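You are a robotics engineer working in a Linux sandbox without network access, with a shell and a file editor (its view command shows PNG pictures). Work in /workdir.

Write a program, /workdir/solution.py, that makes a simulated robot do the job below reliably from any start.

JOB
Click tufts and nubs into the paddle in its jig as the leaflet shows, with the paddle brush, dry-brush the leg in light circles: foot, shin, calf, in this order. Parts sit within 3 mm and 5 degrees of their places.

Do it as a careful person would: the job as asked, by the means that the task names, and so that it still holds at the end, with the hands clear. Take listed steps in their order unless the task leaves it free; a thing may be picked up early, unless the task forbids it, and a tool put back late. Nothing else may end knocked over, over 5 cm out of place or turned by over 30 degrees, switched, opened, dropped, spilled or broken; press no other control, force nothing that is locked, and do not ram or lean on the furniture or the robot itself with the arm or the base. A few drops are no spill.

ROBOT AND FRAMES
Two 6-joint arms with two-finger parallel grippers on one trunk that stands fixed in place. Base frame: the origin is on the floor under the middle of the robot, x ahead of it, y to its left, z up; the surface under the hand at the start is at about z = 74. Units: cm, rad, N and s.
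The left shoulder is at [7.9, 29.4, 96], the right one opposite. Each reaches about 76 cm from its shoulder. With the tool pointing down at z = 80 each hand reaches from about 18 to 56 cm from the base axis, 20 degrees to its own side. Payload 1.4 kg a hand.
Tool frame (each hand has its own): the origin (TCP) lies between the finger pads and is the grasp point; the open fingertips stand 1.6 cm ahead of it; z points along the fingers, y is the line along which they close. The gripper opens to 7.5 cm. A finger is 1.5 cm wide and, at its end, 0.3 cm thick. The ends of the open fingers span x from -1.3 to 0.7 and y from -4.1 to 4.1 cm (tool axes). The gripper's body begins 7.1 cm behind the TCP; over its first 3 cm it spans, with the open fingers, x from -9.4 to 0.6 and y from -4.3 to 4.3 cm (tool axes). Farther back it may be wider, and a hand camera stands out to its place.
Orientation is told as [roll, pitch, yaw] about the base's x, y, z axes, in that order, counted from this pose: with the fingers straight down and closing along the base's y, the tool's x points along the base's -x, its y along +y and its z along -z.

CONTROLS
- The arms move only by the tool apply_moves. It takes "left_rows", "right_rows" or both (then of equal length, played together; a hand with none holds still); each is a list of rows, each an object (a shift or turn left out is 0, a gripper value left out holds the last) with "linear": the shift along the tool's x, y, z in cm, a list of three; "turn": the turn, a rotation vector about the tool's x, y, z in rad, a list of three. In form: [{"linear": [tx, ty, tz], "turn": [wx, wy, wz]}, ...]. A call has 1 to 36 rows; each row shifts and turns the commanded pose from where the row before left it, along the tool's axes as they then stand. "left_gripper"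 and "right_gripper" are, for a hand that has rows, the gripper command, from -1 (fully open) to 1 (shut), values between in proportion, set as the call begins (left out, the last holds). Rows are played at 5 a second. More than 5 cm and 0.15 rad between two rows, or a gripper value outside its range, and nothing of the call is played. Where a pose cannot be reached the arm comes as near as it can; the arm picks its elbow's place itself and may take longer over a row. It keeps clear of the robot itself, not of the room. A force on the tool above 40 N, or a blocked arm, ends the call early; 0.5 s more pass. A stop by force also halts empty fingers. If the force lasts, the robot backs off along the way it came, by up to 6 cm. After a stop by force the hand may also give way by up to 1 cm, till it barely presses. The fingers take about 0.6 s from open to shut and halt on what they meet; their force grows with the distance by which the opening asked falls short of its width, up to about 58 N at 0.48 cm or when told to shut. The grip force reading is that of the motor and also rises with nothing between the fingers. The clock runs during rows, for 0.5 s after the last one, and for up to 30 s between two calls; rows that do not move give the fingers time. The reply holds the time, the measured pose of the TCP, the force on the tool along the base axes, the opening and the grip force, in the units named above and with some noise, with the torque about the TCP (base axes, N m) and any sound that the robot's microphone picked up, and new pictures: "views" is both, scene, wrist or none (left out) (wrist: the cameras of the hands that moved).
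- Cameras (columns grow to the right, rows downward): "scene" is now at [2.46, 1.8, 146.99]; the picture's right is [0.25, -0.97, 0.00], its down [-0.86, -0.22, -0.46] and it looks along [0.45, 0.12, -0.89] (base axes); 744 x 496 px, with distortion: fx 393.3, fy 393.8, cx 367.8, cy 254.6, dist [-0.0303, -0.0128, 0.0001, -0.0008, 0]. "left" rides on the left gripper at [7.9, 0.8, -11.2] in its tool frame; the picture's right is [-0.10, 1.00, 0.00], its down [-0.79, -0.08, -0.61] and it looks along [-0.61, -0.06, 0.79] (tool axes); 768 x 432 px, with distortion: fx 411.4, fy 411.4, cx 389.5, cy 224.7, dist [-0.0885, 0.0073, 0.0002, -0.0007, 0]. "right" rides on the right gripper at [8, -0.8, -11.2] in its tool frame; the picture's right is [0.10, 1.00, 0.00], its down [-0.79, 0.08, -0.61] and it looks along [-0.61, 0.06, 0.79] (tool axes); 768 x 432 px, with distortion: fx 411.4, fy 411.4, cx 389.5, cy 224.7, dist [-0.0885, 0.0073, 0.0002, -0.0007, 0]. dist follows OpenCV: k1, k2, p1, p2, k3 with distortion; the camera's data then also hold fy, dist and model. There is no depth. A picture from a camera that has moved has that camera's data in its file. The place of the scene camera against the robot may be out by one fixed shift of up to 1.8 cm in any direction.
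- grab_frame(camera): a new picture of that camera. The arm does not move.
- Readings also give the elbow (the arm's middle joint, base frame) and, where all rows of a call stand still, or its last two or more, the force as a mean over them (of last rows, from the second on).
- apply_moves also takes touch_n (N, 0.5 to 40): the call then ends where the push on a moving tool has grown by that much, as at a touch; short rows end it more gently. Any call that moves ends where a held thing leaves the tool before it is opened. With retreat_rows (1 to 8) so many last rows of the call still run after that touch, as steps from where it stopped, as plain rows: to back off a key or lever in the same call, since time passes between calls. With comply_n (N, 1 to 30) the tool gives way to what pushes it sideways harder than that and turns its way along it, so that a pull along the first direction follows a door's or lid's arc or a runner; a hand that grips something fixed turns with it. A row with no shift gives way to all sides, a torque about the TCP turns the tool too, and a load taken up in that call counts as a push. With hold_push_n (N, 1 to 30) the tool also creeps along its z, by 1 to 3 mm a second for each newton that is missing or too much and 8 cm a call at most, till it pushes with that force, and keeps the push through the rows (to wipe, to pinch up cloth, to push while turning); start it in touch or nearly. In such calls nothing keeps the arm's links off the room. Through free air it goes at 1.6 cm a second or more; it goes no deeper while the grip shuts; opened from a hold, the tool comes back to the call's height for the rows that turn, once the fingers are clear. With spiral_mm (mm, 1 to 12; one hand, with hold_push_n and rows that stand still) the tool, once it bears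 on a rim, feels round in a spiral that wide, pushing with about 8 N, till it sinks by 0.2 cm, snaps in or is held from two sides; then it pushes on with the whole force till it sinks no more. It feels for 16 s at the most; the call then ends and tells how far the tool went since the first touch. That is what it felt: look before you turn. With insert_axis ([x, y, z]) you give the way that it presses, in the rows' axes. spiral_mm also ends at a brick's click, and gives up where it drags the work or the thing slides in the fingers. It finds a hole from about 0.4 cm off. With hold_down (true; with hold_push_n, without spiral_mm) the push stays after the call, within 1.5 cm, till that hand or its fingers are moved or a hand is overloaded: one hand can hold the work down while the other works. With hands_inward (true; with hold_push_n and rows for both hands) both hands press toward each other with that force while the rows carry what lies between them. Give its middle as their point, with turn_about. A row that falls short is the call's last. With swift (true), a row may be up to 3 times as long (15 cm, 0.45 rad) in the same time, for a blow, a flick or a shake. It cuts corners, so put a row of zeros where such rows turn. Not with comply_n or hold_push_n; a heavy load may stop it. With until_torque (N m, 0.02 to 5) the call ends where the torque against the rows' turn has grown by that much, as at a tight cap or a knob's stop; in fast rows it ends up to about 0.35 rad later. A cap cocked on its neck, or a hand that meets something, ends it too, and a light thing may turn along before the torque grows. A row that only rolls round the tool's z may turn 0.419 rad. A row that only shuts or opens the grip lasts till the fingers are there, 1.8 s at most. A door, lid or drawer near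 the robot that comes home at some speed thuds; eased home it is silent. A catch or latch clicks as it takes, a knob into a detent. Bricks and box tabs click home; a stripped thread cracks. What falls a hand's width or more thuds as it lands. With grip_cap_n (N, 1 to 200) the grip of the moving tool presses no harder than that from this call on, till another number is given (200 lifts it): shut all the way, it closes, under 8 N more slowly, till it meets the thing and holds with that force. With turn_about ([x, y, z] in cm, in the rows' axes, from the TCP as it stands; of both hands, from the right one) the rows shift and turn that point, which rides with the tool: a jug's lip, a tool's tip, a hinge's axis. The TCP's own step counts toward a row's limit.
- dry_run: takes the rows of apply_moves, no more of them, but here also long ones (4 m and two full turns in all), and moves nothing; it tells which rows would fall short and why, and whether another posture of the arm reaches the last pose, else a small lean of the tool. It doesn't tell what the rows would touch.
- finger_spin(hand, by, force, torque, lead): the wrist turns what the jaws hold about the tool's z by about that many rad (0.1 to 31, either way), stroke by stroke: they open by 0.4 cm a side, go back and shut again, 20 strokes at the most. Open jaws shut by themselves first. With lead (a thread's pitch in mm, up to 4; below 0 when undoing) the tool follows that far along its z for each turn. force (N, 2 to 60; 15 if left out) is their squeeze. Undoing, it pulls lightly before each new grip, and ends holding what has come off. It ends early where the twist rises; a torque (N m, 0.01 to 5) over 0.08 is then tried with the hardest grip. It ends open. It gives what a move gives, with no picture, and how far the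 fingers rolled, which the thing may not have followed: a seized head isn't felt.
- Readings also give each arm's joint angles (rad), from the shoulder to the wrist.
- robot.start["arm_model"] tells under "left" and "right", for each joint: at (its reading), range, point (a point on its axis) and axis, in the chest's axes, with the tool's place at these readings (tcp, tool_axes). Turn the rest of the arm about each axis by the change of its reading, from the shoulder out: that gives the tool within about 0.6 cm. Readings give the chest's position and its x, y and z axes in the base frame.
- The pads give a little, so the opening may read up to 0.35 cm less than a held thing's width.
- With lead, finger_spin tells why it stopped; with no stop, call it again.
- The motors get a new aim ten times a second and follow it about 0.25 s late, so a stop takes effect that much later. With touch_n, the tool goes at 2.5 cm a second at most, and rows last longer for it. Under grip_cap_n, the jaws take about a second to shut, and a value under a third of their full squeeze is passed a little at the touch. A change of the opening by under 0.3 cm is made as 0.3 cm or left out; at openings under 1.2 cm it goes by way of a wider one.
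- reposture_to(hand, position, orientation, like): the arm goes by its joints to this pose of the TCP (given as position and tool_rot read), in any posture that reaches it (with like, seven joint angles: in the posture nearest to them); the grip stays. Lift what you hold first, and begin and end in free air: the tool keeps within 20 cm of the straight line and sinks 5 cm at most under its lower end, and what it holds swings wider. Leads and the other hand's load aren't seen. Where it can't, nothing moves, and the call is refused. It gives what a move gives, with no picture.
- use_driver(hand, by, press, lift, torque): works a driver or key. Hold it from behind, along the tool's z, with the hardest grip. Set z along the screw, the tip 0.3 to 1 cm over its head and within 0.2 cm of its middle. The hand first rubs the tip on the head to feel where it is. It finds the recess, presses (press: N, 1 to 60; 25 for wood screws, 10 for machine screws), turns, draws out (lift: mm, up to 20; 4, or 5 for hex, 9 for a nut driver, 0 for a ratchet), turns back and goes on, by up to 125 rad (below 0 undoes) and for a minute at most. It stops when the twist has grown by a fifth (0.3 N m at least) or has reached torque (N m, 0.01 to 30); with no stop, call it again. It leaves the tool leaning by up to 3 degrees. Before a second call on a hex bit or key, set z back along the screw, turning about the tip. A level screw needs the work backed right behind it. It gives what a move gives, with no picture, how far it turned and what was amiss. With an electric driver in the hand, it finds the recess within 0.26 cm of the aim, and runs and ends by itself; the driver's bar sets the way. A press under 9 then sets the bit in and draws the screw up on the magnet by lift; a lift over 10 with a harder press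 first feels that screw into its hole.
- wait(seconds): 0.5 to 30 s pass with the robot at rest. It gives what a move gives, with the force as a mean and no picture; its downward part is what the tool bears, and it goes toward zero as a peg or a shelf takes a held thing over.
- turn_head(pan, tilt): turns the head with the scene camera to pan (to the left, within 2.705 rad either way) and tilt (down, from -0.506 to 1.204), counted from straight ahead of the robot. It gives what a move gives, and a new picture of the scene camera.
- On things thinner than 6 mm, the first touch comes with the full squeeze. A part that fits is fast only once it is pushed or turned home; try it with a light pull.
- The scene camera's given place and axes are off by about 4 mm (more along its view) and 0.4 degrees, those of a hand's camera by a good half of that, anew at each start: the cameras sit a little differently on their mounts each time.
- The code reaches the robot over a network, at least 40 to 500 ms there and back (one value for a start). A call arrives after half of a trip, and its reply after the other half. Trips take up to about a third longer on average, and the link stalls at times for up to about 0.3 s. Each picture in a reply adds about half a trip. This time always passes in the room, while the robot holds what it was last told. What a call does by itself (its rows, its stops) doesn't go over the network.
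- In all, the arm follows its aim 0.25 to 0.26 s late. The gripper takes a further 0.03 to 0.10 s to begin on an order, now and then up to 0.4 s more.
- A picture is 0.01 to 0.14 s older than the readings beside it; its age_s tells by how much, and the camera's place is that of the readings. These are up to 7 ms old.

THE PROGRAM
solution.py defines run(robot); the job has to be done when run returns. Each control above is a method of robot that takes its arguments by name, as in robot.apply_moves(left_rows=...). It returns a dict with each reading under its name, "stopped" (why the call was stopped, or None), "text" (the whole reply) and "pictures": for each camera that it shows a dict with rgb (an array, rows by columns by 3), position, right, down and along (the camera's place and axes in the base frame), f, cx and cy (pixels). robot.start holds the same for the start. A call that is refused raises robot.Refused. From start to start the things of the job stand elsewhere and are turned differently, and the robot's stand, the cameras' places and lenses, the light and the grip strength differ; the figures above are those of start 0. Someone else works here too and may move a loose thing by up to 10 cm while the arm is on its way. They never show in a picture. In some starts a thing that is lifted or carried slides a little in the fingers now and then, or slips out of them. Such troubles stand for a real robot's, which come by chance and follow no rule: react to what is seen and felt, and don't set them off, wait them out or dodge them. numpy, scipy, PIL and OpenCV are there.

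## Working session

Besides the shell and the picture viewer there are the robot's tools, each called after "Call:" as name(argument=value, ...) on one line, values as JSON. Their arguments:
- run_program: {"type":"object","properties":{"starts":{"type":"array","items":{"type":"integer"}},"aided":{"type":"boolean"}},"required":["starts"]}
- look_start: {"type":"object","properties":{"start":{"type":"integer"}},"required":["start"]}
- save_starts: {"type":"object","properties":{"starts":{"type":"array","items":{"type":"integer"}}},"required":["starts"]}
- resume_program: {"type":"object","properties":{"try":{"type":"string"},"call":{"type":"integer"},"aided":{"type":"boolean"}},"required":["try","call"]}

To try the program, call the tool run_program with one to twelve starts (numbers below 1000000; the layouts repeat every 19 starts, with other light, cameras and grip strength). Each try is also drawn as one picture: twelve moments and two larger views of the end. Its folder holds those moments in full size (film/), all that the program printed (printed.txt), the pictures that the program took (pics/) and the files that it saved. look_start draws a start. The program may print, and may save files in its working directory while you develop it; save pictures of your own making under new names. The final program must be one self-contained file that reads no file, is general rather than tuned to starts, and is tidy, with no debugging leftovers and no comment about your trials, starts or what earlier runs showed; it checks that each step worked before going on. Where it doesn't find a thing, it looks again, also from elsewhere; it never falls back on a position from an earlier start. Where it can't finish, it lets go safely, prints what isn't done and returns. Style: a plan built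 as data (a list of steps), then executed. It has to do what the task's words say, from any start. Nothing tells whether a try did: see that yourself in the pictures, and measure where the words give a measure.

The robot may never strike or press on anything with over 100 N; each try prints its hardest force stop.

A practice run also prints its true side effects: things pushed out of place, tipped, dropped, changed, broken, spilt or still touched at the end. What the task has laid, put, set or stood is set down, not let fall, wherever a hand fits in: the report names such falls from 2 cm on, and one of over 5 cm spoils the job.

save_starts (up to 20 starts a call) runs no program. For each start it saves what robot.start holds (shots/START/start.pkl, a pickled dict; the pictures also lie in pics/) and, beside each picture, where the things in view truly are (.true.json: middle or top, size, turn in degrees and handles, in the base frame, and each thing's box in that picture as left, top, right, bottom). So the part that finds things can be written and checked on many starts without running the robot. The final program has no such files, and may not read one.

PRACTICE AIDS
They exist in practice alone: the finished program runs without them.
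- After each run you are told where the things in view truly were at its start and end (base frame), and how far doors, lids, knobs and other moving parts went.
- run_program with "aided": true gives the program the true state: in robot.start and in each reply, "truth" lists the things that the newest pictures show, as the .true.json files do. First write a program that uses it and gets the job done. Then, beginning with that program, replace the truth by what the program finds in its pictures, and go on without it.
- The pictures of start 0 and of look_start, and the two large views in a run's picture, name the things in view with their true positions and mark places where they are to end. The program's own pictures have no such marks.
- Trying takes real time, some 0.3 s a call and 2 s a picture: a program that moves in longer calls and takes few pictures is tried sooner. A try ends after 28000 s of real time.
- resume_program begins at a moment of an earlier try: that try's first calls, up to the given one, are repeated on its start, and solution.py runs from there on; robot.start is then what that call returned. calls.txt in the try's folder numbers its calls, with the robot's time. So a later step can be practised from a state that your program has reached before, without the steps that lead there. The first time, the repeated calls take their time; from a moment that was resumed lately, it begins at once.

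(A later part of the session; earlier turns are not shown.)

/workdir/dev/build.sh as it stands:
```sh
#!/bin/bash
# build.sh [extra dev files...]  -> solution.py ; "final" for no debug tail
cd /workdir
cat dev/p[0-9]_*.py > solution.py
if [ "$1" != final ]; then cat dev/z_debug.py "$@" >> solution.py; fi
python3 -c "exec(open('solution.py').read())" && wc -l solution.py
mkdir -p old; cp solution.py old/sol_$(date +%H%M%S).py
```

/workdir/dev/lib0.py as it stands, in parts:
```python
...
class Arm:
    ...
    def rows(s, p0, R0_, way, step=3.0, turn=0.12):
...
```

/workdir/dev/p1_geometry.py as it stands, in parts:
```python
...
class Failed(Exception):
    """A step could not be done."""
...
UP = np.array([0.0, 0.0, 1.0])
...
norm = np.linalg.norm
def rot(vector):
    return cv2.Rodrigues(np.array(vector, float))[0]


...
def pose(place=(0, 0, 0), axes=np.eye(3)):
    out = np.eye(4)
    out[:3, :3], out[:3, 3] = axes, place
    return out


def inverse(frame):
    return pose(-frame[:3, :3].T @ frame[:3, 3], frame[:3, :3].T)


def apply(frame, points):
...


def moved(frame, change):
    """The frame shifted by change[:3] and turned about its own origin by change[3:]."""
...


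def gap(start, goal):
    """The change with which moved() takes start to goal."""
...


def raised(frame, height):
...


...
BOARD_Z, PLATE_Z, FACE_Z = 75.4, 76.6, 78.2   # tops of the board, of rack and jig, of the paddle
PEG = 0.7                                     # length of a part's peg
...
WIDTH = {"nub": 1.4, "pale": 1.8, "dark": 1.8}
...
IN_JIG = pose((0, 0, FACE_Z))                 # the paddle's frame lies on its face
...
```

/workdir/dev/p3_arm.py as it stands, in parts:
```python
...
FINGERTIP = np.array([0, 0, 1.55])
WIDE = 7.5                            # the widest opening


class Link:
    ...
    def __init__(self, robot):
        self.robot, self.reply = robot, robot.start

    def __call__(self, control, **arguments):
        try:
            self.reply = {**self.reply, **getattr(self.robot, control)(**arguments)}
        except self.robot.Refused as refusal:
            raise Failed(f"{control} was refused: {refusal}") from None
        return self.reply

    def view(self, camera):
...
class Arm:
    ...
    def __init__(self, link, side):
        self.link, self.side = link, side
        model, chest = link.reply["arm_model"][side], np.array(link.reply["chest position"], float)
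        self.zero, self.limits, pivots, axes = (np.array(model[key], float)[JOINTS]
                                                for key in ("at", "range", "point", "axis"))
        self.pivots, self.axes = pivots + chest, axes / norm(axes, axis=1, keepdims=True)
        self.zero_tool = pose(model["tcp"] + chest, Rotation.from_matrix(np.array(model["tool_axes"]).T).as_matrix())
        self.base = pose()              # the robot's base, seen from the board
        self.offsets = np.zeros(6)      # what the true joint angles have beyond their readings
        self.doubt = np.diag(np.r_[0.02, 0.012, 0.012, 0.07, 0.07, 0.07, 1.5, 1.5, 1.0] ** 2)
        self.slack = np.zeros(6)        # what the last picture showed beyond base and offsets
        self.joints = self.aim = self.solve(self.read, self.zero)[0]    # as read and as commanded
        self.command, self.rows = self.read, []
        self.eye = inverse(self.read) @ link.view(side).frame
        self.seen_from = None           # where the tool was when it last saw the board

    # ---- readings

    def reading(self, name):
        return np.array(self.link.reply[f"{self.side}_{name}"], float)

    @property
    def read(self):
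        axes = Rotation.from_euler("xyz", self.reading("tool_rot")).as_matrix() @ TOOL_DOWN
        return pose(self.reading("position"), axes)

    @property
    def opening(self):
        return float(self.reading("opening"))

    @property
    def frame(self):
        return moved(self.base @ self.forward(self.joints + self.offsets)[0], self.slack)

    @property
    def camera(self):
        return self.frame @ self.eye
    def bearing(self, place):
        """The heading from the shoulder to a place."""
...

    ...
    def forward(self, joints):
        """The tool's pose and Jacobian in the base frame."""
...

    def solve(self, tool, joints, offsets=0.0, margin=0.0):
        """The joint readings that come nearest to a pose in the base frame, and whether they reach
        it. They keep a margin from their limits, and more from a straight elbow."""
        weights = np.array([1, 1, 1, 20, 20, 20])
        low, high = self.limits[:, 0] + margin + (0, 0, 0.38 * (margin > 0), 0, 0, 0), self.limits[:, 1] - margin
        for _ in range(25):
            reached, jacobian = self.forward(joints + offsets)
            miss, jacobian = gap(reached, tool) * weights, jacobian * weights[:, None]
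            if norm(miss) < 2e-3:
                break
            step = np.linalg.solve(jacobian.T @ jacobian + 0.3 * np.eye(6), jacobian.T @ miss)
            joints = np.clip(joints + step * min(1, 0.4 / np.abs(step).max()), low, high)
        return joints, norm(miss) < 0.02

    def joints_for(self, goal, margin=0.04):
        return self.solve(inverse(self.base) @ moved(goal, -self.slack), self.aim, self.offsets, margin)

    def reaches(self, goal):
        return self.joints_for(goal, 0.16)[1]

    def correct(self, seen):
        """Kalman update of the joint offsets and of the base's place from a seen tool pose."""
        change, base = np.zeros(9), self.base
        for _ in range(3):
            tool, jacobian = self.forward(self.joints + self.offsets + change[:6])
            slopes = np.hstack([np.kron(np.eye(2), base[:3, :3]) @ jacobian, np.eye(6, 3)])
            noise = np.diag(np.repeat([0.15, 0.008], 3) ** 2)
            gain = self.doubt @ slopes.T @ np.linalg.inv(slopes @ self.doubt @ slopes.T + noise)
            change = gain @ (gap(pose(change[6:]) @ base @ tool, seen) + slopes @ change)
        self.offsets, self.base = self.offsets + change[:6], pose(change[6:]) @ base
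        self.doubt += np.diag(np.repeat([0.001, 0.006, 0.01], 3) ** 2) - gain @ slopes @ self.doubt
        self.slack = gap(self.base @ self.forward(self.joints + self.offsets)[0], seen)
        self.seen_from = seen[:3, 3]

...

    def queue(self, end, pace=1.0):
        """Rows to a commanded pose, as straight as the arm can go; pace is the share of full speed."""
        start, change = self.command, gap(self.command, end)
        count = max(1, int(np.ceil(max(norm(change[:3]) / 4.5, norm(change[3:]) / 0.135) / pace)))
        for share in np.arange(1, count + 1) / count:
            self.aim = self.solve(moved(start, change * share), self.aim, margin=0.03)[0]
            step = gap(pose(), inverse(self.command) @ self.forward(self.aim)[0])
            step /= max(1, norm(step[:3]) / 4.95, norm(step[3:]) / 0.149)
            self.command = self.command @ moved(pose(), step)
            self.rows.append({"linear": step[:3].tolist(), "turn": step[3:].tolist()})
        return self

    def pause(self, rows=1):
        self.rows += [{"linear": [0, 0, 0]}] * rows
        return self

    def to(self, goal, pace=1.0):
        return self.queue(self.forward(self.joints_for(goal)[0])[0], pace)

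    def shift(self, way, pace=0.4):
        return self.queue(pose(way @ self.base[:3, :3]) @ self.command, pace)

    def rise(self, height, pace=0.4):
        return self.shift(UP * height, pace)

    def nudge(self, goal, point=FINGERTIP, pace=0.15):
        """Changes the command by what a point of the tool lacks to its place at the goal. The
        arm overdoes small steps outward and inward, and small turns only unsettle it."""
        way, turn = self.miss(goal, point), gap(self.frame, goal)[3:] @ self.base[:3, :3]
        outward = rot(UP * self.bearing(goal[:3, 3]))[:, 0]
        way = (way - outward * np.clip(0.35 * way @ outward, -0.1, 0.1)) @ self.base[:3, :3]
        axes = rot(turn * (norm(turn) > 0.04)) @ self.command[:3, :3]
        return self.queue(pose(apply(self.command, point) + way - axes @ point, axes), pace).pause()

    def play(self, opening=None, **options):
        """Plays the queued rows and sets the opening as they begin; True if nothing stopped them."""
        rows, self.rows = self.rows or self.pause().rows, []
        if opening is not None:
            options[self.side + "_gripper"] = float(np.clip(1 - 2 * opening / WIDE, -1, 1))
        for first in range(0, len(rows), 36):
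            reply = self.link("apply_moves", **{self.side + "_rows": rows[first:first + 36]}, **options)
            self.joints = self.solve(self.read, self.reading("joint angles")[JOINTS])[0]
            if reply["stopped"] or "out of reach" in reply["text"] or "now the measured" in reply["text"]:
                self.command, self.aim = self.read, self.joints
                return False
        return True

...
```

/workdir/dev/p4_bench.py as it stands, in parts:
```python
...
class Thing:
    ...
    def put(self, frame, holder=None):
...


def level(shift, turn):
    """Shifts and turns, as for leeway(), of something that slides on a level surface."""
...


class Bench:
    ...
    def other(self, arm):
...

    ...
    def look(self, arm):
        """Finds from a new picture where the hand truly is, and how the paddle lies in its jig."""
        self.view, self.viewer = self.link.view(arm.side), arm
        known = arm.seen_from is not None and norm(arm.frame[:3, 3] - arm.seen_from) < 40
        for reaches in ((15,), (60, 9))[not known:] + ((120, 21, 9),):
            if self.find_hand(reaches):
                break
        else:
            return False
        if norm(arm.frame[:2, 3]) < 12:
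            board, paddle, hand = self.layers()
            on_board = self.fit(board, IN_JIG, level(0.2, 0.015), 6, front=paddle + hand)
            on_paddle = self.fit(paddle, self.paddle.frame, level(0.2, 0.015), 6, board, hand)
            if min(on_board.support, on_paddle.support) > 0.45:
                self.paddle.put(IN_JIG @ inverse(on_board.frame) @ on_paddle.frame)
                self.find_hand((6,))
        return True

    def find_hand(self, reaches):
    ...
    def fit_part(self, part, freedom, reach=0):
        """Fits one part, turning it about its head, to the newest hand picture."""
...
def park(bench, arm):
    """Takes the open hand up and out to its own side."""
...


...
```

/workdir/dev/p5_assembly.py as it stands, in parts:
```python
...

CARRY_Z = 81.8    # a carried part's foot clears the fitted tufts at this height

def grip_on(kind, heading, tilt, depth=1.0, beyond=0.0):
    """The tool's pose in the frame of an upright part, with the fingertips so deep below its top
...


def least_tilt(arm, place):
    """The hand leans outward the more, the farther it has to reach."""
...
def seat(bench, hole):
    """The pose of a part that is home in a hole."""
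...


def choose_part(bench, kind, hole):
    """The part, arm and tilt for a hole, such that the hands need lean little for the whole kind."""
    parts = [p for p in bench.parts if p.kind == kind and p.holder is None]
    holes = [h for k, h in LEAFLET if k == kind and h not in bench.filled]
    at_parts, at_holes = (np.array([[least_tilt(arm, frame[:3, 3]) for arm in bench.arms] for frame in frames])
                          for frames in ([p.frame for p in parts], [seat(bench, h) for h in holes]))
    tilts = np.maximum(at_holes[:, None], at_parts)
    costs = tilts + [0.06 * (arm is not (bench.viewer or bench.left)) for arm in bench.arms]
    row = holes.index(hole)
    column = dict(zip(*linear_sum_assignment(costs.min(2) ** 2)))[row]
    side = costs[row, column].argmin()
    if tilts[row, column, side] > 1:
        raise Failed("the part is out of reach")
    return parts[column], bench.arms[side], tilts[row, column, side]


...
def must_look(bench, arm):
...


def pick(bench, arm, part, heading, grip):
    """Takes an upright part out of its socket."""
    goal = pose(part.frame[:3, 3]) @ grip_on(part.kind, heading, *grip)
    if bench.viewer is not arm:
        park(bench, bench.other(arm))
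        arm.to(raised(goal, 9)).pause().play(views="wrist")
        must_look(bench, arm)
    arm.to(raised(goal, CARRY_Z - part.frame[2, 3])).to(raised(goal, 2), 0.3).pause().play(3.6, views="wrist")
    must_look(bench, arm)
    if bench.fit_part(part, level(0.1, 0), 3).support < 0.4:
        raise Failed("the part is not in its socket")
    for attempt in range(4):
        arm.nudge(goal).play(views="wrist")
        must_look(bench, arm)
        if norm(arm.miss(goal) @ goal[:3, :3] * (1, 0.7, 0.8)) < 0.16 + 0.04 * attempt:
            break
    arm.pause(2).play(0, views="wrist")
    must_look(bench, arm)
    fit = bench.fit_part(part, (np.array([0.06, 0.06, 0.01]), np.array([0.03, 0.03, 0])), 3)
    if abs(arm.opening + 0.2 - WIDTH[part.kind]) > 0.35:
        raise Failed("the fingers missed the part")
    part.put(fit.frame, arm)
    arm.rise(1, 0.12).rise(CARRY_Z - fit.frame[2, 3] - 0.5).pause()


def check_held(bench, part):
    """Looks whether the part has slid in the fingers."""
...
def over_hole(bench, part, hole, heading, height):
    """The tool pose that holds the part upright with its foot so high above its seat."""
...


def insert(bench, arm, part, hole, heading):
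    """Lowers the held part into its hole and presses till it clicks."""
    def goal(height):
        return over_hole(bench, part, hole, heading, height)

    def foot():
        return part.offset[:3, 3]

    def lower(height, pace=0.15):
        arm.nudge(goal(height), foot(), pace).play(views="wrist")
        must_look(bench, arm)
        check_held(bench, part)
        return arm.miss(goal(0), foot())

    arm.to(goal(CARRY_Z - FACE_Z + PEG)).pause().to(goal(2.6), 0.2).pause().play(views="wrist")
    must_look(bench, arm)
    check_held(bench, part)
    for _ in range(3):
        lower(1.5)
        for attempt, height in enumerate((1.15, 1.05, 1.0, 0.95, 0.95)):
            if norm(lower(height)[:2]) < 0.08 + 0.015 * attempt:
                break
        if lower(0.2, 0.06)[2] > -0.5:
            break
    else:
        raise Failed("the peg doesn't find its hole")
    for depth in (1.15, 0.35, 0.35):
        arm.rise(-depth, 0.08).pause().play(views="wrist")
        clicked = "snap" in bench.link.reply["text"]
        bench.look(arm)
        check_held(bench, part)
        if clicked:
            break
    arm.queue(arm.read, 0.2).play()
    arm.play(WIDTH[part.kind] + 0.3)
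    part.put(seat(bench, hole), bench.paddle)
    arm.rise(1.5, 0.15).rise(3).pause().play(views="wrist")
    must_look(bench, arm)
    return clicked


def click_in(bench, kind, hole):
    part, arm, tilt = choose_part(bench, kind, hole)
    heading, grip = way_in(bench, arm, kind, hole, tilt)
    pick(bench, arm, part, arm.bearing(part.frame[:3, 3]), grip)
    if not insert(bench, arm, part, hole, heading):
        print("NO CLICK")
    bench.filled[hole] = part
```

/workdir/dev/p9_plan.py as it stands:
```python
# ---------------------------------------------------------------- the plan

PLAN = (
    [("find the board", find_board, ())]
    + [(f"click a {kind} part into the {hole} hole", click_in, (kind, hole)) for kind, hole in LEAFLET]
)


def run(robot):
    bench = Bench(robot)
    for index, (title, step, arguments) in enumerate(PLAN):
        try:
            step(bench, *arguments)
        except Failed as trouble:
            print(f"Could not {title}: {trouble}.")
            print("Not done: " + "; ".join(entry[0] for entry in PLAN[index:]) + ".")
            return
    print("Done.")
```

View /workdir/v/a.png

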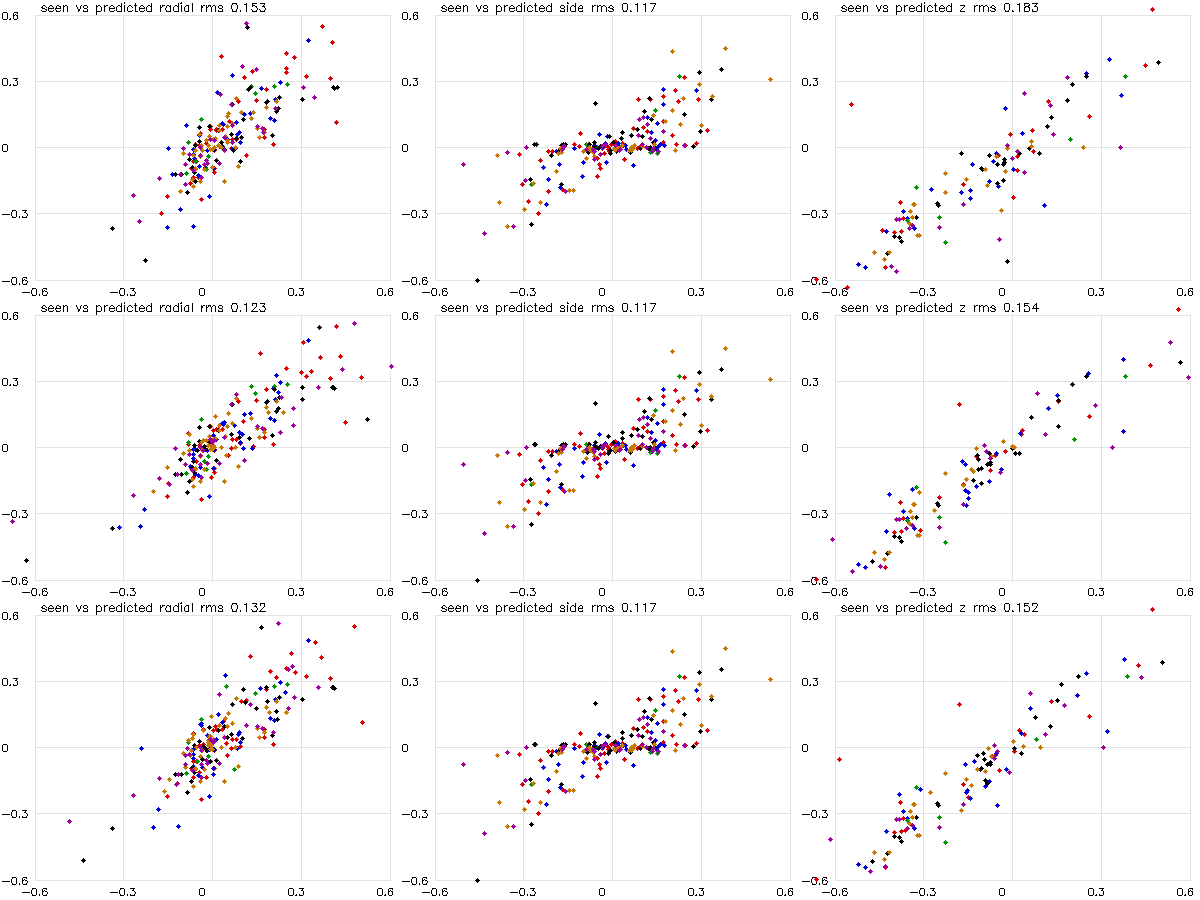

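```bash
cd /workdir; cat > dev/ed.py <<'E'
def sub(path,old,new):
    t=open('/workdir/dev/'+path).read(); assert t.count(old)==1,(t.count(old),old[:60]); open('/workdir/dev/'+path,'w').write(t.replace(old,new))
def between(path,a,b,new):
    t=open('/workdir/dev/'+path).read(); assert t.count(a)==1,(t.count(a),a); i=t.index(a); j=t.index(b,i+len(a)) if b else len(t); open('/workdir/dev/'+path,'w').write(t[:i]+new+t[j:])
E
python3 - <<'E'
import sys; sys.path.insert(0,'dev'); from ed import *
f='p3_arm.py'
sub(f,'''WIDE = 7.5                            # the widest opening
''','''WIDE = 7.5                            # the widest opening
TRAIL = np.array([2.5, 4.5, 2, 9.5, 0, 0]) / 1000    # how far each joint stays behind its command
''')
sub(f,'''        self.command, self.rows = self.read, []
''','''        self.trail = np.zeros(6)
        self.command, self.rows = self.read, []
''')
between(f,'    def solve(self','    def correct(self','''    def solve(self, tool, joints, offsets=0.0, margin=0.0):
        """The joint readings that come nearest to a pose in the base frame, and what they lack
        to it. They keep a margin from their limits, and more from a straight elbow."""
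        weights = np.array([1, 1, 1, 8, 8, 8])
        low, high = self.limits[:, 0] + margin, self.limits[:, 1] - margin
        low[2] += margin and margin + 0.38
        for _ in range(30):
            reached, jacobian = self.forward(joints + offsets)
            miss, jacobian = gap(reached, tool) * weights, jacobian * weights[:, None]
            for _ in range(2):
                step = np.linalg.solve(jacobian.T @ jacobian + 0.3 * np.eye(6), jacobian.T @ miss)
                jacobian = jacobian * np.where(step > 0, joints < high, joints > low)
            if norm(step) < 1e-4:
                break
            joints = np.clip(joints + step * min(1, 0.3 / np.abs(step).max()), low, high)
        return joints, miss / weights

    def joints_for(self, goal, margin=0.04):
        return self.solve(inverse(self.base) @ moved(goal, -self.slack), self.aim, self.offsets, margin)

    def reaches(self, goal):
        return norm(self.joints_for(goal, 0.16)[1]) < 0.01

''')
between(f,'    def queue(self','    def play(self','''    def queue(self, end, pace=1.0):
        """Rows to a commanded pose, as straight as the arm can go; pace is the share of full speed."""
        start, change = self.command, gap(self.command, end)
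        count = max(1, int(np.ceil(max(norm(change[:3]) / 4.5, norm(change[3:]) / 0.135) / pace)))
        for share in np.arange(1, count + 1) / count:
            self.step_to(self.solve(moved(start, change * share), self.aim, margin=0.03)[0])
        return self

    def step_to(self, joints):
        self.trail, self.aim = np.clip(self.trail + joints - self.aim, -TRAIL, TRAIL), joints
        size = 9
        while size > 1:
            step = gap(pose(), inverse(self.command) @ self.forward(joints)[0])
            size = max(1, norm(step[:3]) / 4.95, norm(step[3:]) / 0.149)
            self.command = self.command @ moved(pose(), step / size)
            self.rows.append({"linear": (step[:3] / size).tolist(), "turn": (step[3:] / size).tolist()})

    def pause(self, rows=1):
        self.rows += [{"linear": [0, 0, 0]}] * rows
        return self

    def to(self, goal, pace=1.0):
        joints, lack = self.joints_for(goal)
        if norm(lack[:3]) > 1:
            raise Failed(f"the place is out of the {self.side} arm's reach")
        return self.queue(self.forward(joints)[0], pace)

    def shift(self, way, pace=0.4):
        return self.queue(pose(way @ self.base[:3, :3]) @ self.command, pace)

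    def rise(self, height, pace=0.4):
        return self.shift(UP * height, pace)

    def nudge(self, goal, point=FINGERTIP, pace=0.15):
        """Changes the command by what a point of the tool lacks to its place at the goal, and by
        the play of the joints that turn back for it. Small turns only unsettle the arm."""
        way, turn = self.miss(goal, point) @ self.base[:3, :3], gap(self.frame, goal)[3:] @ self.base[:3, :3]
        way[:2] -= np.clip(0.2 * way[:2], -0.04, 0.04)
        axes = rot(turn * (norm(turn) > 0.04)) @ self.command[:3, :3]
        end = pose(apply(self.command, point) + way - axes @ point, axes)
        change = self.solve(end, self.aim, margin=0.03)[0] - self.aim
        change += (TRAIL * np.sign(change) - self.trail) * np.minimum(1, np.abs(change) / (0.001 + TRAIL / 2))
        return self.queue(self.forward(self.aim + change)[0], pace).pause()

''')
sub(f,'''    @property
    def frame(self):
        return moved(''','''    @property
    def push(self):
        """The upward force on the tool, with the joints' friction in it."""
        return self.reading("ft_force")[2]

    @property
    def frame(self):
        return moved(''')
f='p4_bench.py'
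between(f,'        for reaches in ((15,), (60, 9))','        if norm(arm.frame[:2, 3]) < 12:','''        before = self.paddle.frame
        guesses = [(before, (15,))] * known + [(before, (60, 9)), (before, (120, 21, 9))]
        guesses += [(IN_JIG @ pose(axes=rot(UP * turn)), (60, 9)) for turn in (0, 0.06, -0.06, 0.13, -0.13)]
        for frame, reaches in guesses:
            self.paddle.put(frame)
            if self.find_hand(reaches):
                break
        else:
            self.paddle.put(before)
            return False
''')
sub(f,'known = arm.seen_from is not None and norm(arm.frame[:3, 3] - arm.seen_from) < 40','known = int(arm.seen_from is not None and norm(arm.frame[:3, 3] - arm.seen_from) < 40)')
f='p5_assembly.py'
sub(f,'CARRY_Z = 81.8 ','CARRY_Z = 83.3 ')
between(f,'def pick(bench','    for attempt in range(4):','''def survey(bench, side):
    """Looks at the rack from above, to learn how far an arm's readings are off."""
    arm = getattr(bench, side)
    park(bench, bench.other(arm))
    place = np.array([-7, -10 if arm is bench.left else -24, PLATE_Z + 7])
    above = pose(place) @ grip_on("pale", arm.bearing(place), least_tilt(arm, place))
    for height in (5, 1):
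        arm.to(raised(above, height), 0.8).pause().play(views="wrist")
        must_look(bench, arm)


def pick(bench, arm, part, heading, grip):
    """Takes an upright part out of its socket."""
    goal = pose(part.frame[:3, 3]) @ grip_on(part.kind, heading, *grip)
    above = raised(goal, CARRY_Z - part.frame[2, 3])
    if bench.viewer is not arm:
        park(bench, bench.other(arm))
        arm.to(above).pause().play(views="wrist")
        must_look(bench, arm)
    arm.to(above, 0.8).to(raised(goal, 2.3), 0.3).pause().play(3.6, views="wrist")
    must_look(bench, arm)
    if bench.fit_part(part, level(0.1, 0), 3).support < 0.3:
        raise Failed("the part is not in its socket")
''')
between(f,'def insert(bench','def click_in(','''def insert(bench, arm, part, hole, heading):
    """Lowers the held part into its hole and presses till it clicks."""
    def goal(height):
        return over_hole(bench, part, hole, heading, height)

    def play(**options):
        """Returns where the part's foot then is, from its seat."""
        arm.play(views="wrist", **options)
        must_look(bench, arm)
        check_held(bench, part)
        return -arm.miss(goal(0), part.offset[:3, 3])

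    def lower(height, pace=0.15):
        arm.nudge(goal(height), part.offset[:3, 3], pace)
        return play()

    clicks = bench.link.clicks
    arm.to(goal(CARRY_Z - FACE_Z + PEG), 0.8).pause().to(goal(3.4), 0.25).pause()
    play()
    for _ in range(3):
        lower(1.7)
        for attempt, height in enumerate((1.25, 1.15, 1.1, 1.05, 1.05, 1.05)):
            if norm(lower(height)[:2]) < 0.08 + 0.015 * attempt:
                break
        if lower(-0.3, 0.07)[2] < PEG - 0.25:
            break
        arm.pause(4)
        if play(hold_push_n=16, spiral_mm=4, insert_axis=(-arm.frame[2, :3]).tolist())[2] < PEG - 0.25:
            break
    else:
        raise Failed("the peg doesn't find its hole")
    for depth in (1.0, 0.5, 0.5, 0.5):
        if bench.link.clicks == clicks and arm.push < 27:
            arm.rise(-depth, 0.08).pause()
            play()
    arm.queue(arm.read, 0.2).play()
    arm.play(WIDTH[part.kind] + 0.3)
    part.put(seat(bench, hole), bench.paddle)
    arm.rise(1.5, 0.15).rise(4).pause().play(views="wrist")
    must_look(bench, arm)
    return bench.link.clicks > clicks


''')
f='p3_arm.py'
sub(f,'''        self.robot, self.reply = robot, robot.start
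''','''        self.robot, self.reply = robot, robot.start
        self.clicks = 0
''')
sub(f,'''from None
        return self.reply''','''from None
        self.clicks += "snap" in self.reply["text"]
        return self.reply''')
sub('p9_plan.py','''    + [(f"click''','''    + [(f"check the {side} hand against the board", survey, (side,)) for side in ("right", "left")]
    + [(f"click''')
E
dev/build.sh; cat dev/t5.py dev/dbg.py
```

```text
972 solution.py
exec(open('dev/dbg.py').read())
class R: start=pickle.load(open('shots/0/start.pkl','rb'))
for C in ((46.4,15.3),(56.4,20.3),(56.4,5.3),(51.4,10.3)):
    b=Bench(R)
    for a in b.arms: a.base=pose((-C[0],-C[1],0))
    b.parts=[Thing(k,pose((*s,75.9))) for k,s in zip(KINDS,SOCKETS)]
    print(C)
    for kind,hole in LEAFLET:
        t=time.time(); p,a,tilt=choose_part(b,kind,hole); h,d=way_in(b,a,kind,hole,tilt)
        print(' ',hole,a.side,p.frame[:2,3],'tilt %.0f head %.0f aside %.0f depth %s room %.2f  %.1fs'%(tilt*57.3,h*57.3,(h-a.bearing(seat(b,hole)[:3,3]))*57.3,d[1:],finger_room(seat(b,hole)@grip_on(kind,h,*d),WIDTH[kind]+.2,b.filled.values()),time.time()-t))
        p.put(seat(b,hole),b.paddle); b.filled[hole]=p; b.viewer=a
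import pickle, json, sys, glob, time
from PIL import Image
for f in sorted(glob.glob('/workdir/dev/p[0-9]_*.py')): exec(compile(open(f).read(),f,'exec'))
np.set_printoptions(precision=2,suppress=True,linewidth=170,formatter={'float':lambda x:'%5.2f'%x})
def overlay(view,scene,s=2,backdrop='board',crop=None):
    o=view.outline(scene,4,backdrop); t,c=view.edges(o,2)
    im=cv2.resize(view.rgb,None,fx=s,fy=s,interpolation=cv2.INTER_CUBIC)
    for p,q,k in zip(o.pixels,t,c):
        cv2.circle(im,tuple(np.round((p+.5)*s-.5).astype(int).tolist()),1,(0,255,0) if k and norm(p-q)<1.5 else (255,0,0),-1)
    if crop: im=im[crop[1]*s:crop[3]*s,crop[0]*s:crop[2]*s]
    return im[::-1,::-1]
def readpose(r,side): return pose(r[side+'_position'],Rotation.from_euler('xyz',r[side+'_tool_rot']).as_matrix()@TOOL_DOWN)
KINDS=['pale','dark','nub','dark','pale','dark','pale','nub','nub','pale','dark','pale']
def truth0(s,name='paddle brush'):
    return [t for c in ('left','scene') for t in json.load(open(f'/workdir/shots/{s%19}/pics/000_{c}.true.json'))['things'] if t['name']==name][0]
```

```bash
cd /workdir; python3 dev/t5.py | awk '{print}' | cut -c1-110 | sed -n '14,39p'
```

```text
(56.4, 20.3)
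  middle far left [ 0.70 -11.50] tilt 19 head -10 aside 0 depth (1.2, 0.1) room 9.00  0.3s
  middle left [-6.80 -28.00] tilt 25 head -11 aside 0 depth (1.2, 0.1) room 0.63  0.2s
  middle near left [-14.30 -22.50] tilt 16 head -4 aside 7 depth (1.2, 0.1) room 0.55  0.1s
  tip left [ 0.70 -17.00] tilt 25 head -10 aside 0 depth (1.0, 0.1) room 0.96  0.6s
  first right left [ 0.70 -22.50] tilt 32 head 31 aside 43 depth (1.0, 0.1) room 0.22  0.4s
  first left left [-14.30 -17.00] tilt 19 head -37 aside -29 depth (1.0, 0.1) room 0.26  0.3s
  third right left [-14.30 -28.00] tilt 16 head -21 aside -7 depth (1.0, 0.1) room 0.57  0.2s
  third left left [-6.80 -17.00] tilt 16 head -8 aside 0 depth (1.0, 0.1) room 0.51  0.1s
  second right left [-14.30 -11.50] tilt 16 head 8 aside 21 depth (1.0, 0.1) room 0.47  0.3s
  second left left [-6.80 -11.50] tilt 16 head -8 aside 0 depth (1.0, 0.1) room 0.47  0.3s
  fourth right left [-6.80 -22.50] tilt 18 head 15 aside 29 depth (0.8, -0.35) room 0.49  0.2s
  fourth left left [ 0.70 -28.00] tilt 38 head -17 aside -7 depth (1.0, -0.15) room 0.57  0.1s
(56.4, 5.3)
  middle far left [-14.30 -22.50] tilt 30 head -25 aside 0 depth (1.2, 0.1) room 9.00  0.2s
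  middle left [ 0.70 -11.50] tilt 37 head -26 aside 0 depth (1.2, 0.1) room 0.76  0.2s
  middle near right [-6.80 -28.00] tilt 30 head 29 aside -7 depth (1.2, 0.1) room 0.50  0.1s
  tip right [ 0.70 -28.00] tilt 44 head 25 aside -7 depth (1.0, 0.3) room 0.58  0.4s
  first right right [ 0.70 -22.50] tilt 38 head 39 aside 7 depth (1.0, 0.1) room 0.26  0.3s
  first left left [-6.80 -17.00] tilt 32 head -37 aside -14 depth (1.0, 0.1) room 0.26  0.2s
  third right right [-14.30 -28.00] tilt 30 head 34 aside 0 depth (1.0, 0.1) room 0.61  0.1s
  third left left [-14.30 -17.00] tilt 19 head -24 aside 0 depth (1.0, 0.1) room 0.61  0.1s
  second right right [-6.80 -22.50] tilt 33 head 18 aside -14 depth (0.8, 0.3) room 0.35  0.2s
  second left left [-6.80 -11.50] tilt 23 head -2 aside 21 depth (1.0, 0.1) room 0.51  0.2s
  fourth right right [ 0.70 -17.00] tilt 26 head 14 aside -21 depth (1.0, -0.35) room 0.50  0.1s
  fourth left left [-14.30 -11.50] tilt 16 head -12 aside 14 depth (1.0, -0.35) room 0.42  0.1s
```

```bash
cd /workdir; sed -i 's/costs.min(2) \*\* 2/costs.min(2) ** 6/' dev/p5_assembly.py; python3 dev/t5.py | cut -c1-70 | sed -n '28,39p'; dev/build.sh
```

```text
  middle far left [-14.30 -22.50] tilt 30 head -25 aside 0 depth (1.2,
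  middle left [ 0.70 -11.50] tilt 37 head -26 aside 0 depth (1.2, 0.1)
  middle near right [-6.80 -28.00] tilt 30 head 29 aside -7 depth (1.2
  tip left [-14.30 -11.50] tilt 33 head -24 aside 0 depth (1.0, 0.1) r
  first right left [-6.80 -17.00] tilt 32 head -26 aside 0 depth (1.0,
  first left left [-14.30 -28.00] tilt 38 head -66 aside -43 depth (1.
  third right right [ 0.70 -22.50] tilt 30 head 34 aside 0 depth (1.0,
  third left left [-14.30 -17.00] tilt 19 head -24 aside 0 depth (1.0,
  second right right [-6.80 -22.50] tilt 33 head 18 aside -14 depth (0
  second left left [-6.80 -11.50] tilt 23 head -2 aside 21 depth (1.0,
  fourth right right [ 0.70 -17.00] tilt 26 head 14 aside -21 depth (1
  fourth left right [ 0.70 -28.00] tilt 32 head 38 aside 0 depth (1.0,
972 solution.py
```

Call:
run_program(starts=[21,29,35,36,34,31], aided=true)

```text
start 21: the program ran to its end; ended at 438 s after 202 calls; force stops 0; side effects: none; picture: runs/009_start21/film.png
truly, at the start (base frame, cm): massage nub middle [42.0, -17.2, 77.2], turned -90.0 degrees; massage nub middle [49.5, -22.7, 77.2], turned -90.0 degrees; massage nub middle [57.0, -6.2, 77.2], turned -90.0 degrees; pale bristle tuft middle [42.0, -6.2, 77.5], turned -90.0 degrees; dark bristle tuft middle [49.5, -11.7, 77.5], turned -90.0 degrees; pale bristle tuft middle [57.0, -22.7, 77.5], turned -90.0 degrees; dark bristle tuft middle [42.0, -22.7, 77.5], turned -90.0 degrees; pale bristle tuft middle [49.5, -17.2, 77.5], turned -90.0 degrees; dark bristle tuft middle [57.0, -17.2, 77.5], turned -90.0 degrees; pale bristle tuft middle [57.0, -11.7, 77.5], turned -90.0 degrees; dark bristle tuft middle [42.0, -11.7, 77.5], turned -90.0 degrees; pale bristle tuft middle [49.5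, -6.2, 77.5], turned -90.0 degrees; paddle brush middle [49.3, 5.3, 77.4], turned -90.0 degrees; practice leg middle [49.5, 34.3, 77.3], turned -90.0 degrees; purple face cloth middle [40.3, -46.5, 76.8], its own corners [[42.5, -35.3, 74.3], [46.1, -47.0, 74.5], [36.8, -57.9, 74.3], [46.6, -44.8, 78.6]], 21% lying open; brush work board middle [49.5, 13.8, 75.7], turned -90.0 degrees
truly, at the end (base frame, cm): massage nub middle [59.1, 5.3, 78.8], turned -66.0 degrees; massage nub middle [54.7, 5.6, 78.8], turned -73.0 degrees; massage nub middle [56.9, 5.5, 78.8], turned -83.0 degrees; pale bristle tuft middle [61.8, 5.2, 79.1], turned -72.0 degrees; dark bristle tuft middle [60.5, 7.1, 79.1], turned -84.0 degrees; pale bristle tuft middle [53.6, 7.4, 79.1], turned -61.0 degrees; dark bristle tuft middle [60.3, 3.4, 79.1], turned -63.0 degrees; pale bristle tuft middle [58.0, 2.9, 79.1], turned -82.0 degrees; dark bristle tuft middle [55.6, 3.0, 79.1], turned -72.0 degrees; pale bristle tuft middle [53.5, 3.9, 79.1], turned -96.0 degrees; dark bristle tuft middle [55.9, 8.0, 79.1], turned -66.0 degrees; pale bristle tuft middle [58.3, 7.9, 79.1], turned -61.0 degrees; paddle brush middle [49.9, 5.9, 77.4], turned -93.0 degrees; practice leg middle [49.5, 34.3, 77.3], turned -90.0 degrees; brush work board middle [49.5, 13.8, 75.7], turned -90.0 degrees; leaflet middle [79.0, 11.6, 87.3], turned -95.0 degrees
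Done.

start 29: the program ran to its end; ended at 400 s after 191 calls; force stops 0; side effects: none; picture: runs/009_start29/film.png
truly, at the start (base frame, cm): massage nub middle [42.0, -17.2, 77.2], turned -90.0 degrees; massage nub middle [49.5, -22.7, 77.2], turned -90.0 degrees; massage nub middle [57.0, -6.2, 77.2], turned -90.0 degrees; pale bristle tuft middle [42.0, -6.2, 77.5], turned -90.0 degrees; dark bristle tuft middle [49.5, -11.7, 77.5], turned -90.0 degrees; pale bristle tuft middle [57.0, -22.7, 77.5], turned -90.0 degrees; dark bristle tuft middle [42.0, -22.7, 77.5], turned -90.0 degrees; pale bristle tuft middle [49.5, -17.2, 77.5], turned -90.0 degrees; dark bristle tuft middle [57.0, -17.2, 77.5], turned -90.0 degrees; pale bristle tuft middle [57.0, -11.7, 77.5], turned -90.0 degrees; dark bristle tuft middle [42.0, -11.7, 77.5], turned -90.0 degrees; pale bristle tuft middle [49.5, -6.2, 77.5], turned -90.0 degrees; paddle brush middle [49.3, 5.3, 77.4], turned -90.0 degrees; practice leg middle [49.5, 34.3, 77.3], turned -90.0 degrees; brush work board middle [49.5, 13.8, 75.7], turned -90.0 degrees; purple face cloth middle [40.2, -46.6, 76.8], its own corners [[42.5, -35.3, 74.3], [46.1, -47.0, 74.5], [36.8, -58.0, 74.3], [46.6, -44.8, 78.6]], 21% lying open
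truly, at the end (base frame, cm): massage nub middle [58.9, 5.3, 78.8], turned -64.0 degrees; massage nub middle [54.5, 5.5, 78.8], turned -77.0 degrees; massage nub middle [56.7, 5.4, 78.8], turned -81.0 degrees; pale bristle tuft middle [61.6, 5.3, 79.1], turned -70.0 degrees; dark bristle tuft middle [60.3, 7.1, 79.1], turned -83.0 degrees; pale bristle tuft middle [53.4, 7.2, 79.1], turned -62.0 degrees; dark bristle tuft middle [60.2, 3.5, 79.1], turned -63.0 degrees; pale bristle tuft middle [57.9, 2.8, 79.1], turned -82.0 degrees; dark bristle tuft middle [55.5, 3.0, 79.1], turned -72.0 degrees; pale bristle tuft middle [53.3, 3.8, 79.1], turned -89.0 degrees; dark bristle tuft middle [55.7, 8.0, 79.1], turned -66.0 degrees; pale bristle tuft middle [58.1, 7.9, 79.1], turned -59.0 degrees; paddle brush middle [49.7, 5.6, 77.4], turned -92.0 degrees; practice leg middle [49.5, 34.3, 77.3], turned -90.0 degrees; brush work board middle [49.5, 13.8, 75.7], turned -90.0 degrees; leaflet middle [79.8, 7.8, 87.3], turned -82.0 degrees
Done.

start 35: the program ran to its end; ended at 346 s after 164 calls; force stops 0; side effects: none; picture: runs/009_start35/film.png
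truly, at the start (base frame, cm): massage nub middle [42.0, -2.2, 77.2], turned -90.0 degrees; massage nub middle [49.5, -7.7, 77.2], turned -90.0 degrees; massage nub middle [57.0, 8.8, 77.2], turned -90.0 degrees; pale bristle tuft middle [42.0, 8.8, 77.5], turned -90.0 degrees; dark bristle tuft middle [49.5, 3.3, 77.5], turned -90.0 degrees; pale bristle tuft middle [57.0, -7.7, 77.5], turned -90.0 degrees; dark bristle tuft middle [42.0, -7.7, 77.5], turned -90.0 degrees; pale bristle tuft middle [49.5, -2.2, 77.5], turned -90.0 degrees; dark bristle tuft middle [57.0, -2.2, 77.5], turned -90.0 degrees; pale bristle tuft middle [57.0, 3.3, 77.5], turned -90.0 degrees; dark bristle tuft middle [42.0, 3.3, 77.5], turned -90.0 degrees; pale bristle tuft middle [49.5, 8.8, 77.5], turned -90.0 degrees; paddle brush middle [49.3, 20.3, 77.4], turned -90.0 degrees; practice leg middle [49.5, 49.3, 77.3], turned -90.0 degrees; purple face cloth middle [40.3, -31.5, 76.8], its own corners [[42.5, -20.3, 74.3], [46.1, -32.0, 74.5], [36.8, -42.9, 74.3], [46.6, -29.8, 78.6]], 21% lying open; rose soap pack middle [37.5, -54.5, 75.4], turned -87.0 degrees
truly, at the end (base frame, cm): massage nub middle [56.9, 20.6, 78.8], turned -59.0 degrees; massage nub middle [54.7, 20.8, 78.8], turned -67.0 degrees; massage nub middle [59.1, 20.3, 78.8], turned -84.0 degrees; pale bristle tuft middle [53.4, 19.2, 79.1], turned -44.0 degrees; dark bristle tuft middle [56.0, 23.2, 79.1], turned -73.0 degrees; pale bristle tuft middle [58.4, 22.9, 79.2], turned -42.0 degrees; dark bristle tuft middle [60.6, 22.0, 79.1], turned -73.0 degrees; pale bristle tuft middle [57.9, 17.9, 79.1], turned -59.0 degrees; dark bristle tuft middle [60.2, 18.4, 79.1], turned -32.0 degrees; pale bristle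 tuft middle [61.8, 20.0, 79.1], turned -82.0 degrees; dark bristle tuft middle [55.5, 18.2, 79.1], turned -81.0 degrees; pale bristle tuft middle [53.8, 22.6, 79.1], turned -82.0 degrees; paddle brush middle [49.9, 21.3, 77.4], turned -96.0 degrees; practice leg middle [49.5, 49.3, 77.3], turned -90.0 degrees; brush work board middle [49.5, 28.8, 75.7], turned -90.0 degrees; rose soap pack middle [37.5, -54.5, 75.4], turned -87.0 degrees
NO CLICK
Done.

start 36: the program ran to its end; ended at 364 s after 192 calls; force stops 0; side effects: none; picture: runs/009_start36/film.png
truly, at the start (base frame, cm): massage nub middle [37.0, -12.2, 77.2], turned -90.0 degrees; massage nub middle [44.5, -17.7, 77.2], turned -90.0 degrees; massage nub middle [52.0, -1.2, 77.2], turned -90.0 degrees; pale bristle tuft middle [37.0, -1.2, 77.5], turned -90.0 degrees; dark bristle tuft middle [44.5, -6.7, 77.5], turned -90.0 degrees; pale bristle tuft middle [52.0, -17.7, 77.5], turned -90.0 degrees; dark bristle tuft middle [37.0, -17.7, 77.5], turned -90.0 degrees; pale bristle tuft middle [44.5, -12.2, 77.5], turned -90.0 degrees; dark bristle tuft middle [52.0, -12.2, 77.5], turned -90.0 degrees; pale bristle tuft middle [52.0, -6.7, 77.5], turned -90.0 degrees; dark bristle tuft middle [37.0, -6.7, 77.5], turned -90.0 degrees; pale bristle tuft middle [44.5, -1.2, 77.5], turned -90.0 degrees; paddle brush middle [44.3, 10.3, 77.4], turned -90.0 degrees; practice leg middle [41.1, 39.1, 77.3], turned -78.0 degrees; brush work board middle [44.5, 18.8, 75.7], turned -90.0 degrees; purple face cloth middle [35.2, -41.6, 76.8], its own corners [[37.5, -30.3, 74.3], [41.1, -42.0, 74.5], [31.8, -53.0, 74.3], [41.6, -39.8, 78.6]], 21% lying open
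truly, at the end (base frame, cm): massage nub middle [54.0, 10.3, 78.8], turned -55.0 degrees; massage nub middle [49.6, 10.0, 78.8], turned -75.0 degrees; massage nub middle [51.8, 10.2, 78.8], turned -61.0 degrees; pale bristle tuft middle [53.2, 7.7, 79.1], turned -36.0 degrees; dark bristle tuft middle [50.5, 12.6, 79.1], turned -68.0 degrees; pale bristle tuft middle [48.6, 8.3, 79.1], turned -84.0 degrees; dark bristle tuft middle [55.5, 8.6, 79.1], turned -53.0 degrees; pale bristle tuft middle [56.7, 10.5, 79.1], turned -61.0 degrees; dark bristle tuft middle [50.9, 7.6, 79.1], turned -71.0 degrees; pale bristle tuft middle [48.4, 11.7, 79.1], turned -86.0 degrees; dark bristle tuft middle [55.2, 12.2, 79.1], turned -74.0 degrees; pale bristle tuft middle [52.9, 12.8, 79.1], turned -58.0 degrees; paddle brush middle [44.8, 9.7, 77.4], turned -86.0 degrees; practice leg middle [41.1, 39.1, 77.3], turned -78.0 degrees; brush work board middle [44.5, 18.8, 75.7], turned -90.0 degrees; leaflet middle [75.8, 20.5, 87.3], turned -94.0 degrees
Done.

start 34: the program ran to its end; ended at 424 s after 181 calls; force stops 0; side effects: none; picture: runs/009_start34/film.png
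truly, at the start (base frame, cm): massage nub middle [37.0, -7.2, 77.2], turned -90.0 degrees; massage nub middle [44.5, -12.7, 77.2], turned -90.0 degrees; massage nub middle [52.0, 3.8, 77.2], turned -90.0 degrees; pale bristle tuft middle [37.0, 3.8, 77.5], turned -90.0 degrees; dark bristle tuft middle [44.5, -1.7, 77.5], turned -90.0 degrees; pale bristle tuft middle [52.0, -12.7, 77.5], turned -90.0 degrees; dark bristle tuft middle [37.0, -12.7, 77.5], turned -90.0 degrees; pale bristle tuft middle [44.5, -7.2, 77.5], turned -90.0 degrees; dark bristle tuft middle [52.0, -7.2, 77.5], turned -90.0 degrees; pale bristle tuft middle [52.0, -1.7, 77.5], turned -90.0 degrees; dark bristle tuft middle [37.0, -1.7, 77.5], turned -90.0 degrees; pale bristle tuft middle [44.5, 3.8, 77.5], turned -90.0 degrees; paddle brush middle [44.3, 15.3, 77.4], turned -90.0 degrees; practice leg middle [44.5, 44.3, 77.3], turned -90.0 degrees; purple face cloth middle [35.3, -36.5, 76.8], its own corners [[37.5, -25.3, 74.3], [41.1, -37.0, 74.5], [31.8, -48.0, 74.3], [41.6, -34.8, 78.6]], 21% lying open; brush work board middle [44.5, 23.8, 75.7], turned -90.0 degrees
truly, at the end (base frame, cm): massage nub middle [53.6, 15.4, 78.8], turned -57.0 degrees; massage nub middle [51.4, 15.4, 78.8], turned -52.0 degrees; massage nub middle [49.2, 15.5, 78.8], turned -65.0 degrees; pale bristle tuft middle [56.3, 15.4, 79.1], turned -65.0 degrees; dark bristle tuft middle [50.3, 13.0, 79.1], turned -71.0 degrees; pale bristle tuft middle [48.1, 17.2, 79.1], turned -63.0 degrees; dark bristle tuft middle [55.0, 17.3, 79.1], turned -72.0 degrees; pale bristle tuft middle [52.7, 18.0, 79.1], turned -60.0 degrees; dark bristle tuft middle [50.3, 18.0, 79.1], turned -66.0 degrees; pale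 bristle tuft middle [48.1, 13.8, 79.1], turned -41.0 degrees; dark bristle tuft middle [54.9, 13.6, 79.1], turned -21.0 degrees; pale bristle tuft middle [52.7, 12.9, 79.1], turned -48.0 degrees; paddle brush middle [44.4, 15.5, 77.4], turned -90.0 degrees; practice leg middle [44.5, 44.3, 77.3], turned -90.0 degrees; brush work board middle [44.5, 23.8, 75.7], turned -90.0 degrees; purple face cloth middle [35.3, -36.5, 76.8], its own corners [[37.5, -25.3, 74.3], [41.1, -37.0, 74.5], [31.8, -48.0, 74.3], [41.6, -34.8, 78.6]], 21% lying open
Done.

start 31: the program ran to its end; ended at 334 s after 163 calls; force stops 0; side effects: none; picture: runs/009_start31/film.png
truly, at the start (base frame, cm): massage nub middle [32.0, -7.2, 77.2], turned -90.0 degrees; massage nub middle [39.5, -12.7, 77.2], turned -90.0 degrees; massage nub middle [47.0, 3.8, 77.2], turned -90.0 degrees; pale bristle tuft middle [32.0, 3.8, 77.5], turned -90.0 degrees; dark bristle tuft middle [39.5, -1.7, 77.5], turned -90.0 degrees; pale bristle tuft middle [47.0, -12.7, 77.5], turned -90.0 degrees; dark bristle tuft middle [32.0, -12.7, 77.5], turned -90.0 degrees; pale bristle tuft middle [39.5, -7.2, 77.5], turned -90.0 degrees; dark bristle tuft middle [47.0, -7.2, 77.5], turned -90.0 degrees; pale bristle tuft middle [47.0, -1.7, 77.5], turned -90.0 degrees; dark bristle tuft middle [32.0, -1.7, 77.5], turned -90.0 degrees; pale bristle tuft middle [39.5, 3.8, 77.5], turned -90.0 degrees; paddle brush middle [39.3, 15.3, 77.4], turned -90.0 degrees; practice leg middle [34.5, 43.7, 77.3], turned -85.0 degrees; purple face cloth middle [30.2, -36.6, 76.8], its own corners [[32.5, -25.3, 74.3], [36.1, -37.0, 74.5], [26.8, -48.0, 74.3], [36.6, -34.8, 78.6]], 21% lying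 open; rose soap pack middle [27.5, -59.5, 75.4], turned -87.0 degrees
truly, at the end (base frame, cm): massage nub middle [49.1, 15.3, 78.8], turned -54.0 degrees; massage nub middle [46.9, 15.3, 78.8], turned -54.0 degrees; massage nub middle [44.7, 15.3, 78.8], turned -64.0 degrees; pale bristle tuft middle [51.8, 15.3, 79.1], turned -64.0 degrees; dark bristle tuft middle [45.8, 12.8, 79.1], turned -70.0 degrees; pale bristle tuft middle [43.5, 13.6, 79.1], turned -84.0 degrees; dark bristle tuft middle [50.4, 17.1, 79.1], turned -71.0 degrees; pale bristle tuft middle [48.2, 17.8, 79.1], turned -60.0 degrees; dark bristle tuft middle [45.8, 17.8, 79.1], turned -65.0 degrees; pale bristle tuft middle [43.5, 17.0, 79.1], turned -65.0 degrees; dark bristle tuft middle [50.4, 13.5, 79.2], turned -20.0 degrees; pale bristle tuft middle [48.1, 12.8, 79.1], turned -46.0 degrees; paddle brush middle [39.8, 15.3, 77.4], turned -90.0 degrees; practice leg middle [34.5, 43.7, 77.3], turned -85.0 degrees; brush work board middle [39.5, 23.8, 75.7], turned -90.0 degrees; purple face cloth middle [30.2, -36.6, 76.8], its own corners [[32.5, -25.3, 74.3], [36.1, -37.0, 74.5], [26.8, -48.0, 74.3], [36.6, -34.8, 78.6]], 21% lying open
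NO CLICK
Done.
```

```bash
cd /workdir; cat > dev/s.py <<'E'
import sys,re,glob
# summary of assembly per run
for d in sorted(glob.glob(f'/workdir/runs/{sys.argv[1]}_*')):
    t=open(d+'/notes.txt').read(); out=[]
    for S in t.split('== click')[1:]:
        S=S.split('\n==')[0]
        if 'INSERT ' not in S: out.append('?'); continue
        a,b=S.split('INSERT ',1); n=lambda x:len(re.findall(r'\n  #',x)); F=max([float(x) for x in re.findall(r'F\[.*?, .*?, (.*?)\]',b)] or [0])
        out.append('%s%d+%d%s/%.0f%s'%(re.search(r'PICK (.)',a)[1],n(a),n(b),'S'*b.count('first touch'),F,'' if 'snap' in b else '!#'+(re.findall(r'\n  #(\d+)',b) or [''])[-1]))
    print(d.split('_')[-1],*out,'fails',t.count('LOOK FAILED'))
E
python3 dev/s.py 009
```

```text
start21 l3+14/17 l5+8/21 r5+11/16 l5+13/15 l6+13/18 l3+12/16 r5+12/17 l5+9S/11 r6+10/16 l5+13/14 r6+9/20 r4+12/18 fails 0
start29 l6+8/17 l3+9/18 r6+13/14 l5+12/15 l4+8/18 l6+8/17 r5+11/16 l5+9/18 r5+12/21 l6+12/18 r5+9/16 r3+13/18 fails 0
start31 l4+7/11 l5+8/27 l3+8/27 l3+9/17 l3+10/27!#68 l3+9/20 l4+9/25 l4+9/28 l5+8/13 l3+9/22 r6+12/18 l5+9/28 fails 0
start34 l3+8/19 l6+11S/22 l4+8/23 l3+10/15 l4+13/28 l6+12/13 l4+10/20 l6+10/22 l3+12/20 l6+8/18 l4+8/24 l5+9/26 fails 0
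start35 l3+8/14 l4+12/17 l3+9/22 l4+8/19 l6+8S/11 l4+9/17 l4+8/19 l3+10/20 l3+9/16 l4+12S/30!#139 l3+8/22 l3+11/22 fails 0
start36 l5+11/18 l3+8/22 r6+12/5 l5+8/19 l6+10/17 l4+11/18 r5+12/19 l5+9/20 l6+8/18 l4+10/20 r6+13/22 r5+12/14 fails 0
```

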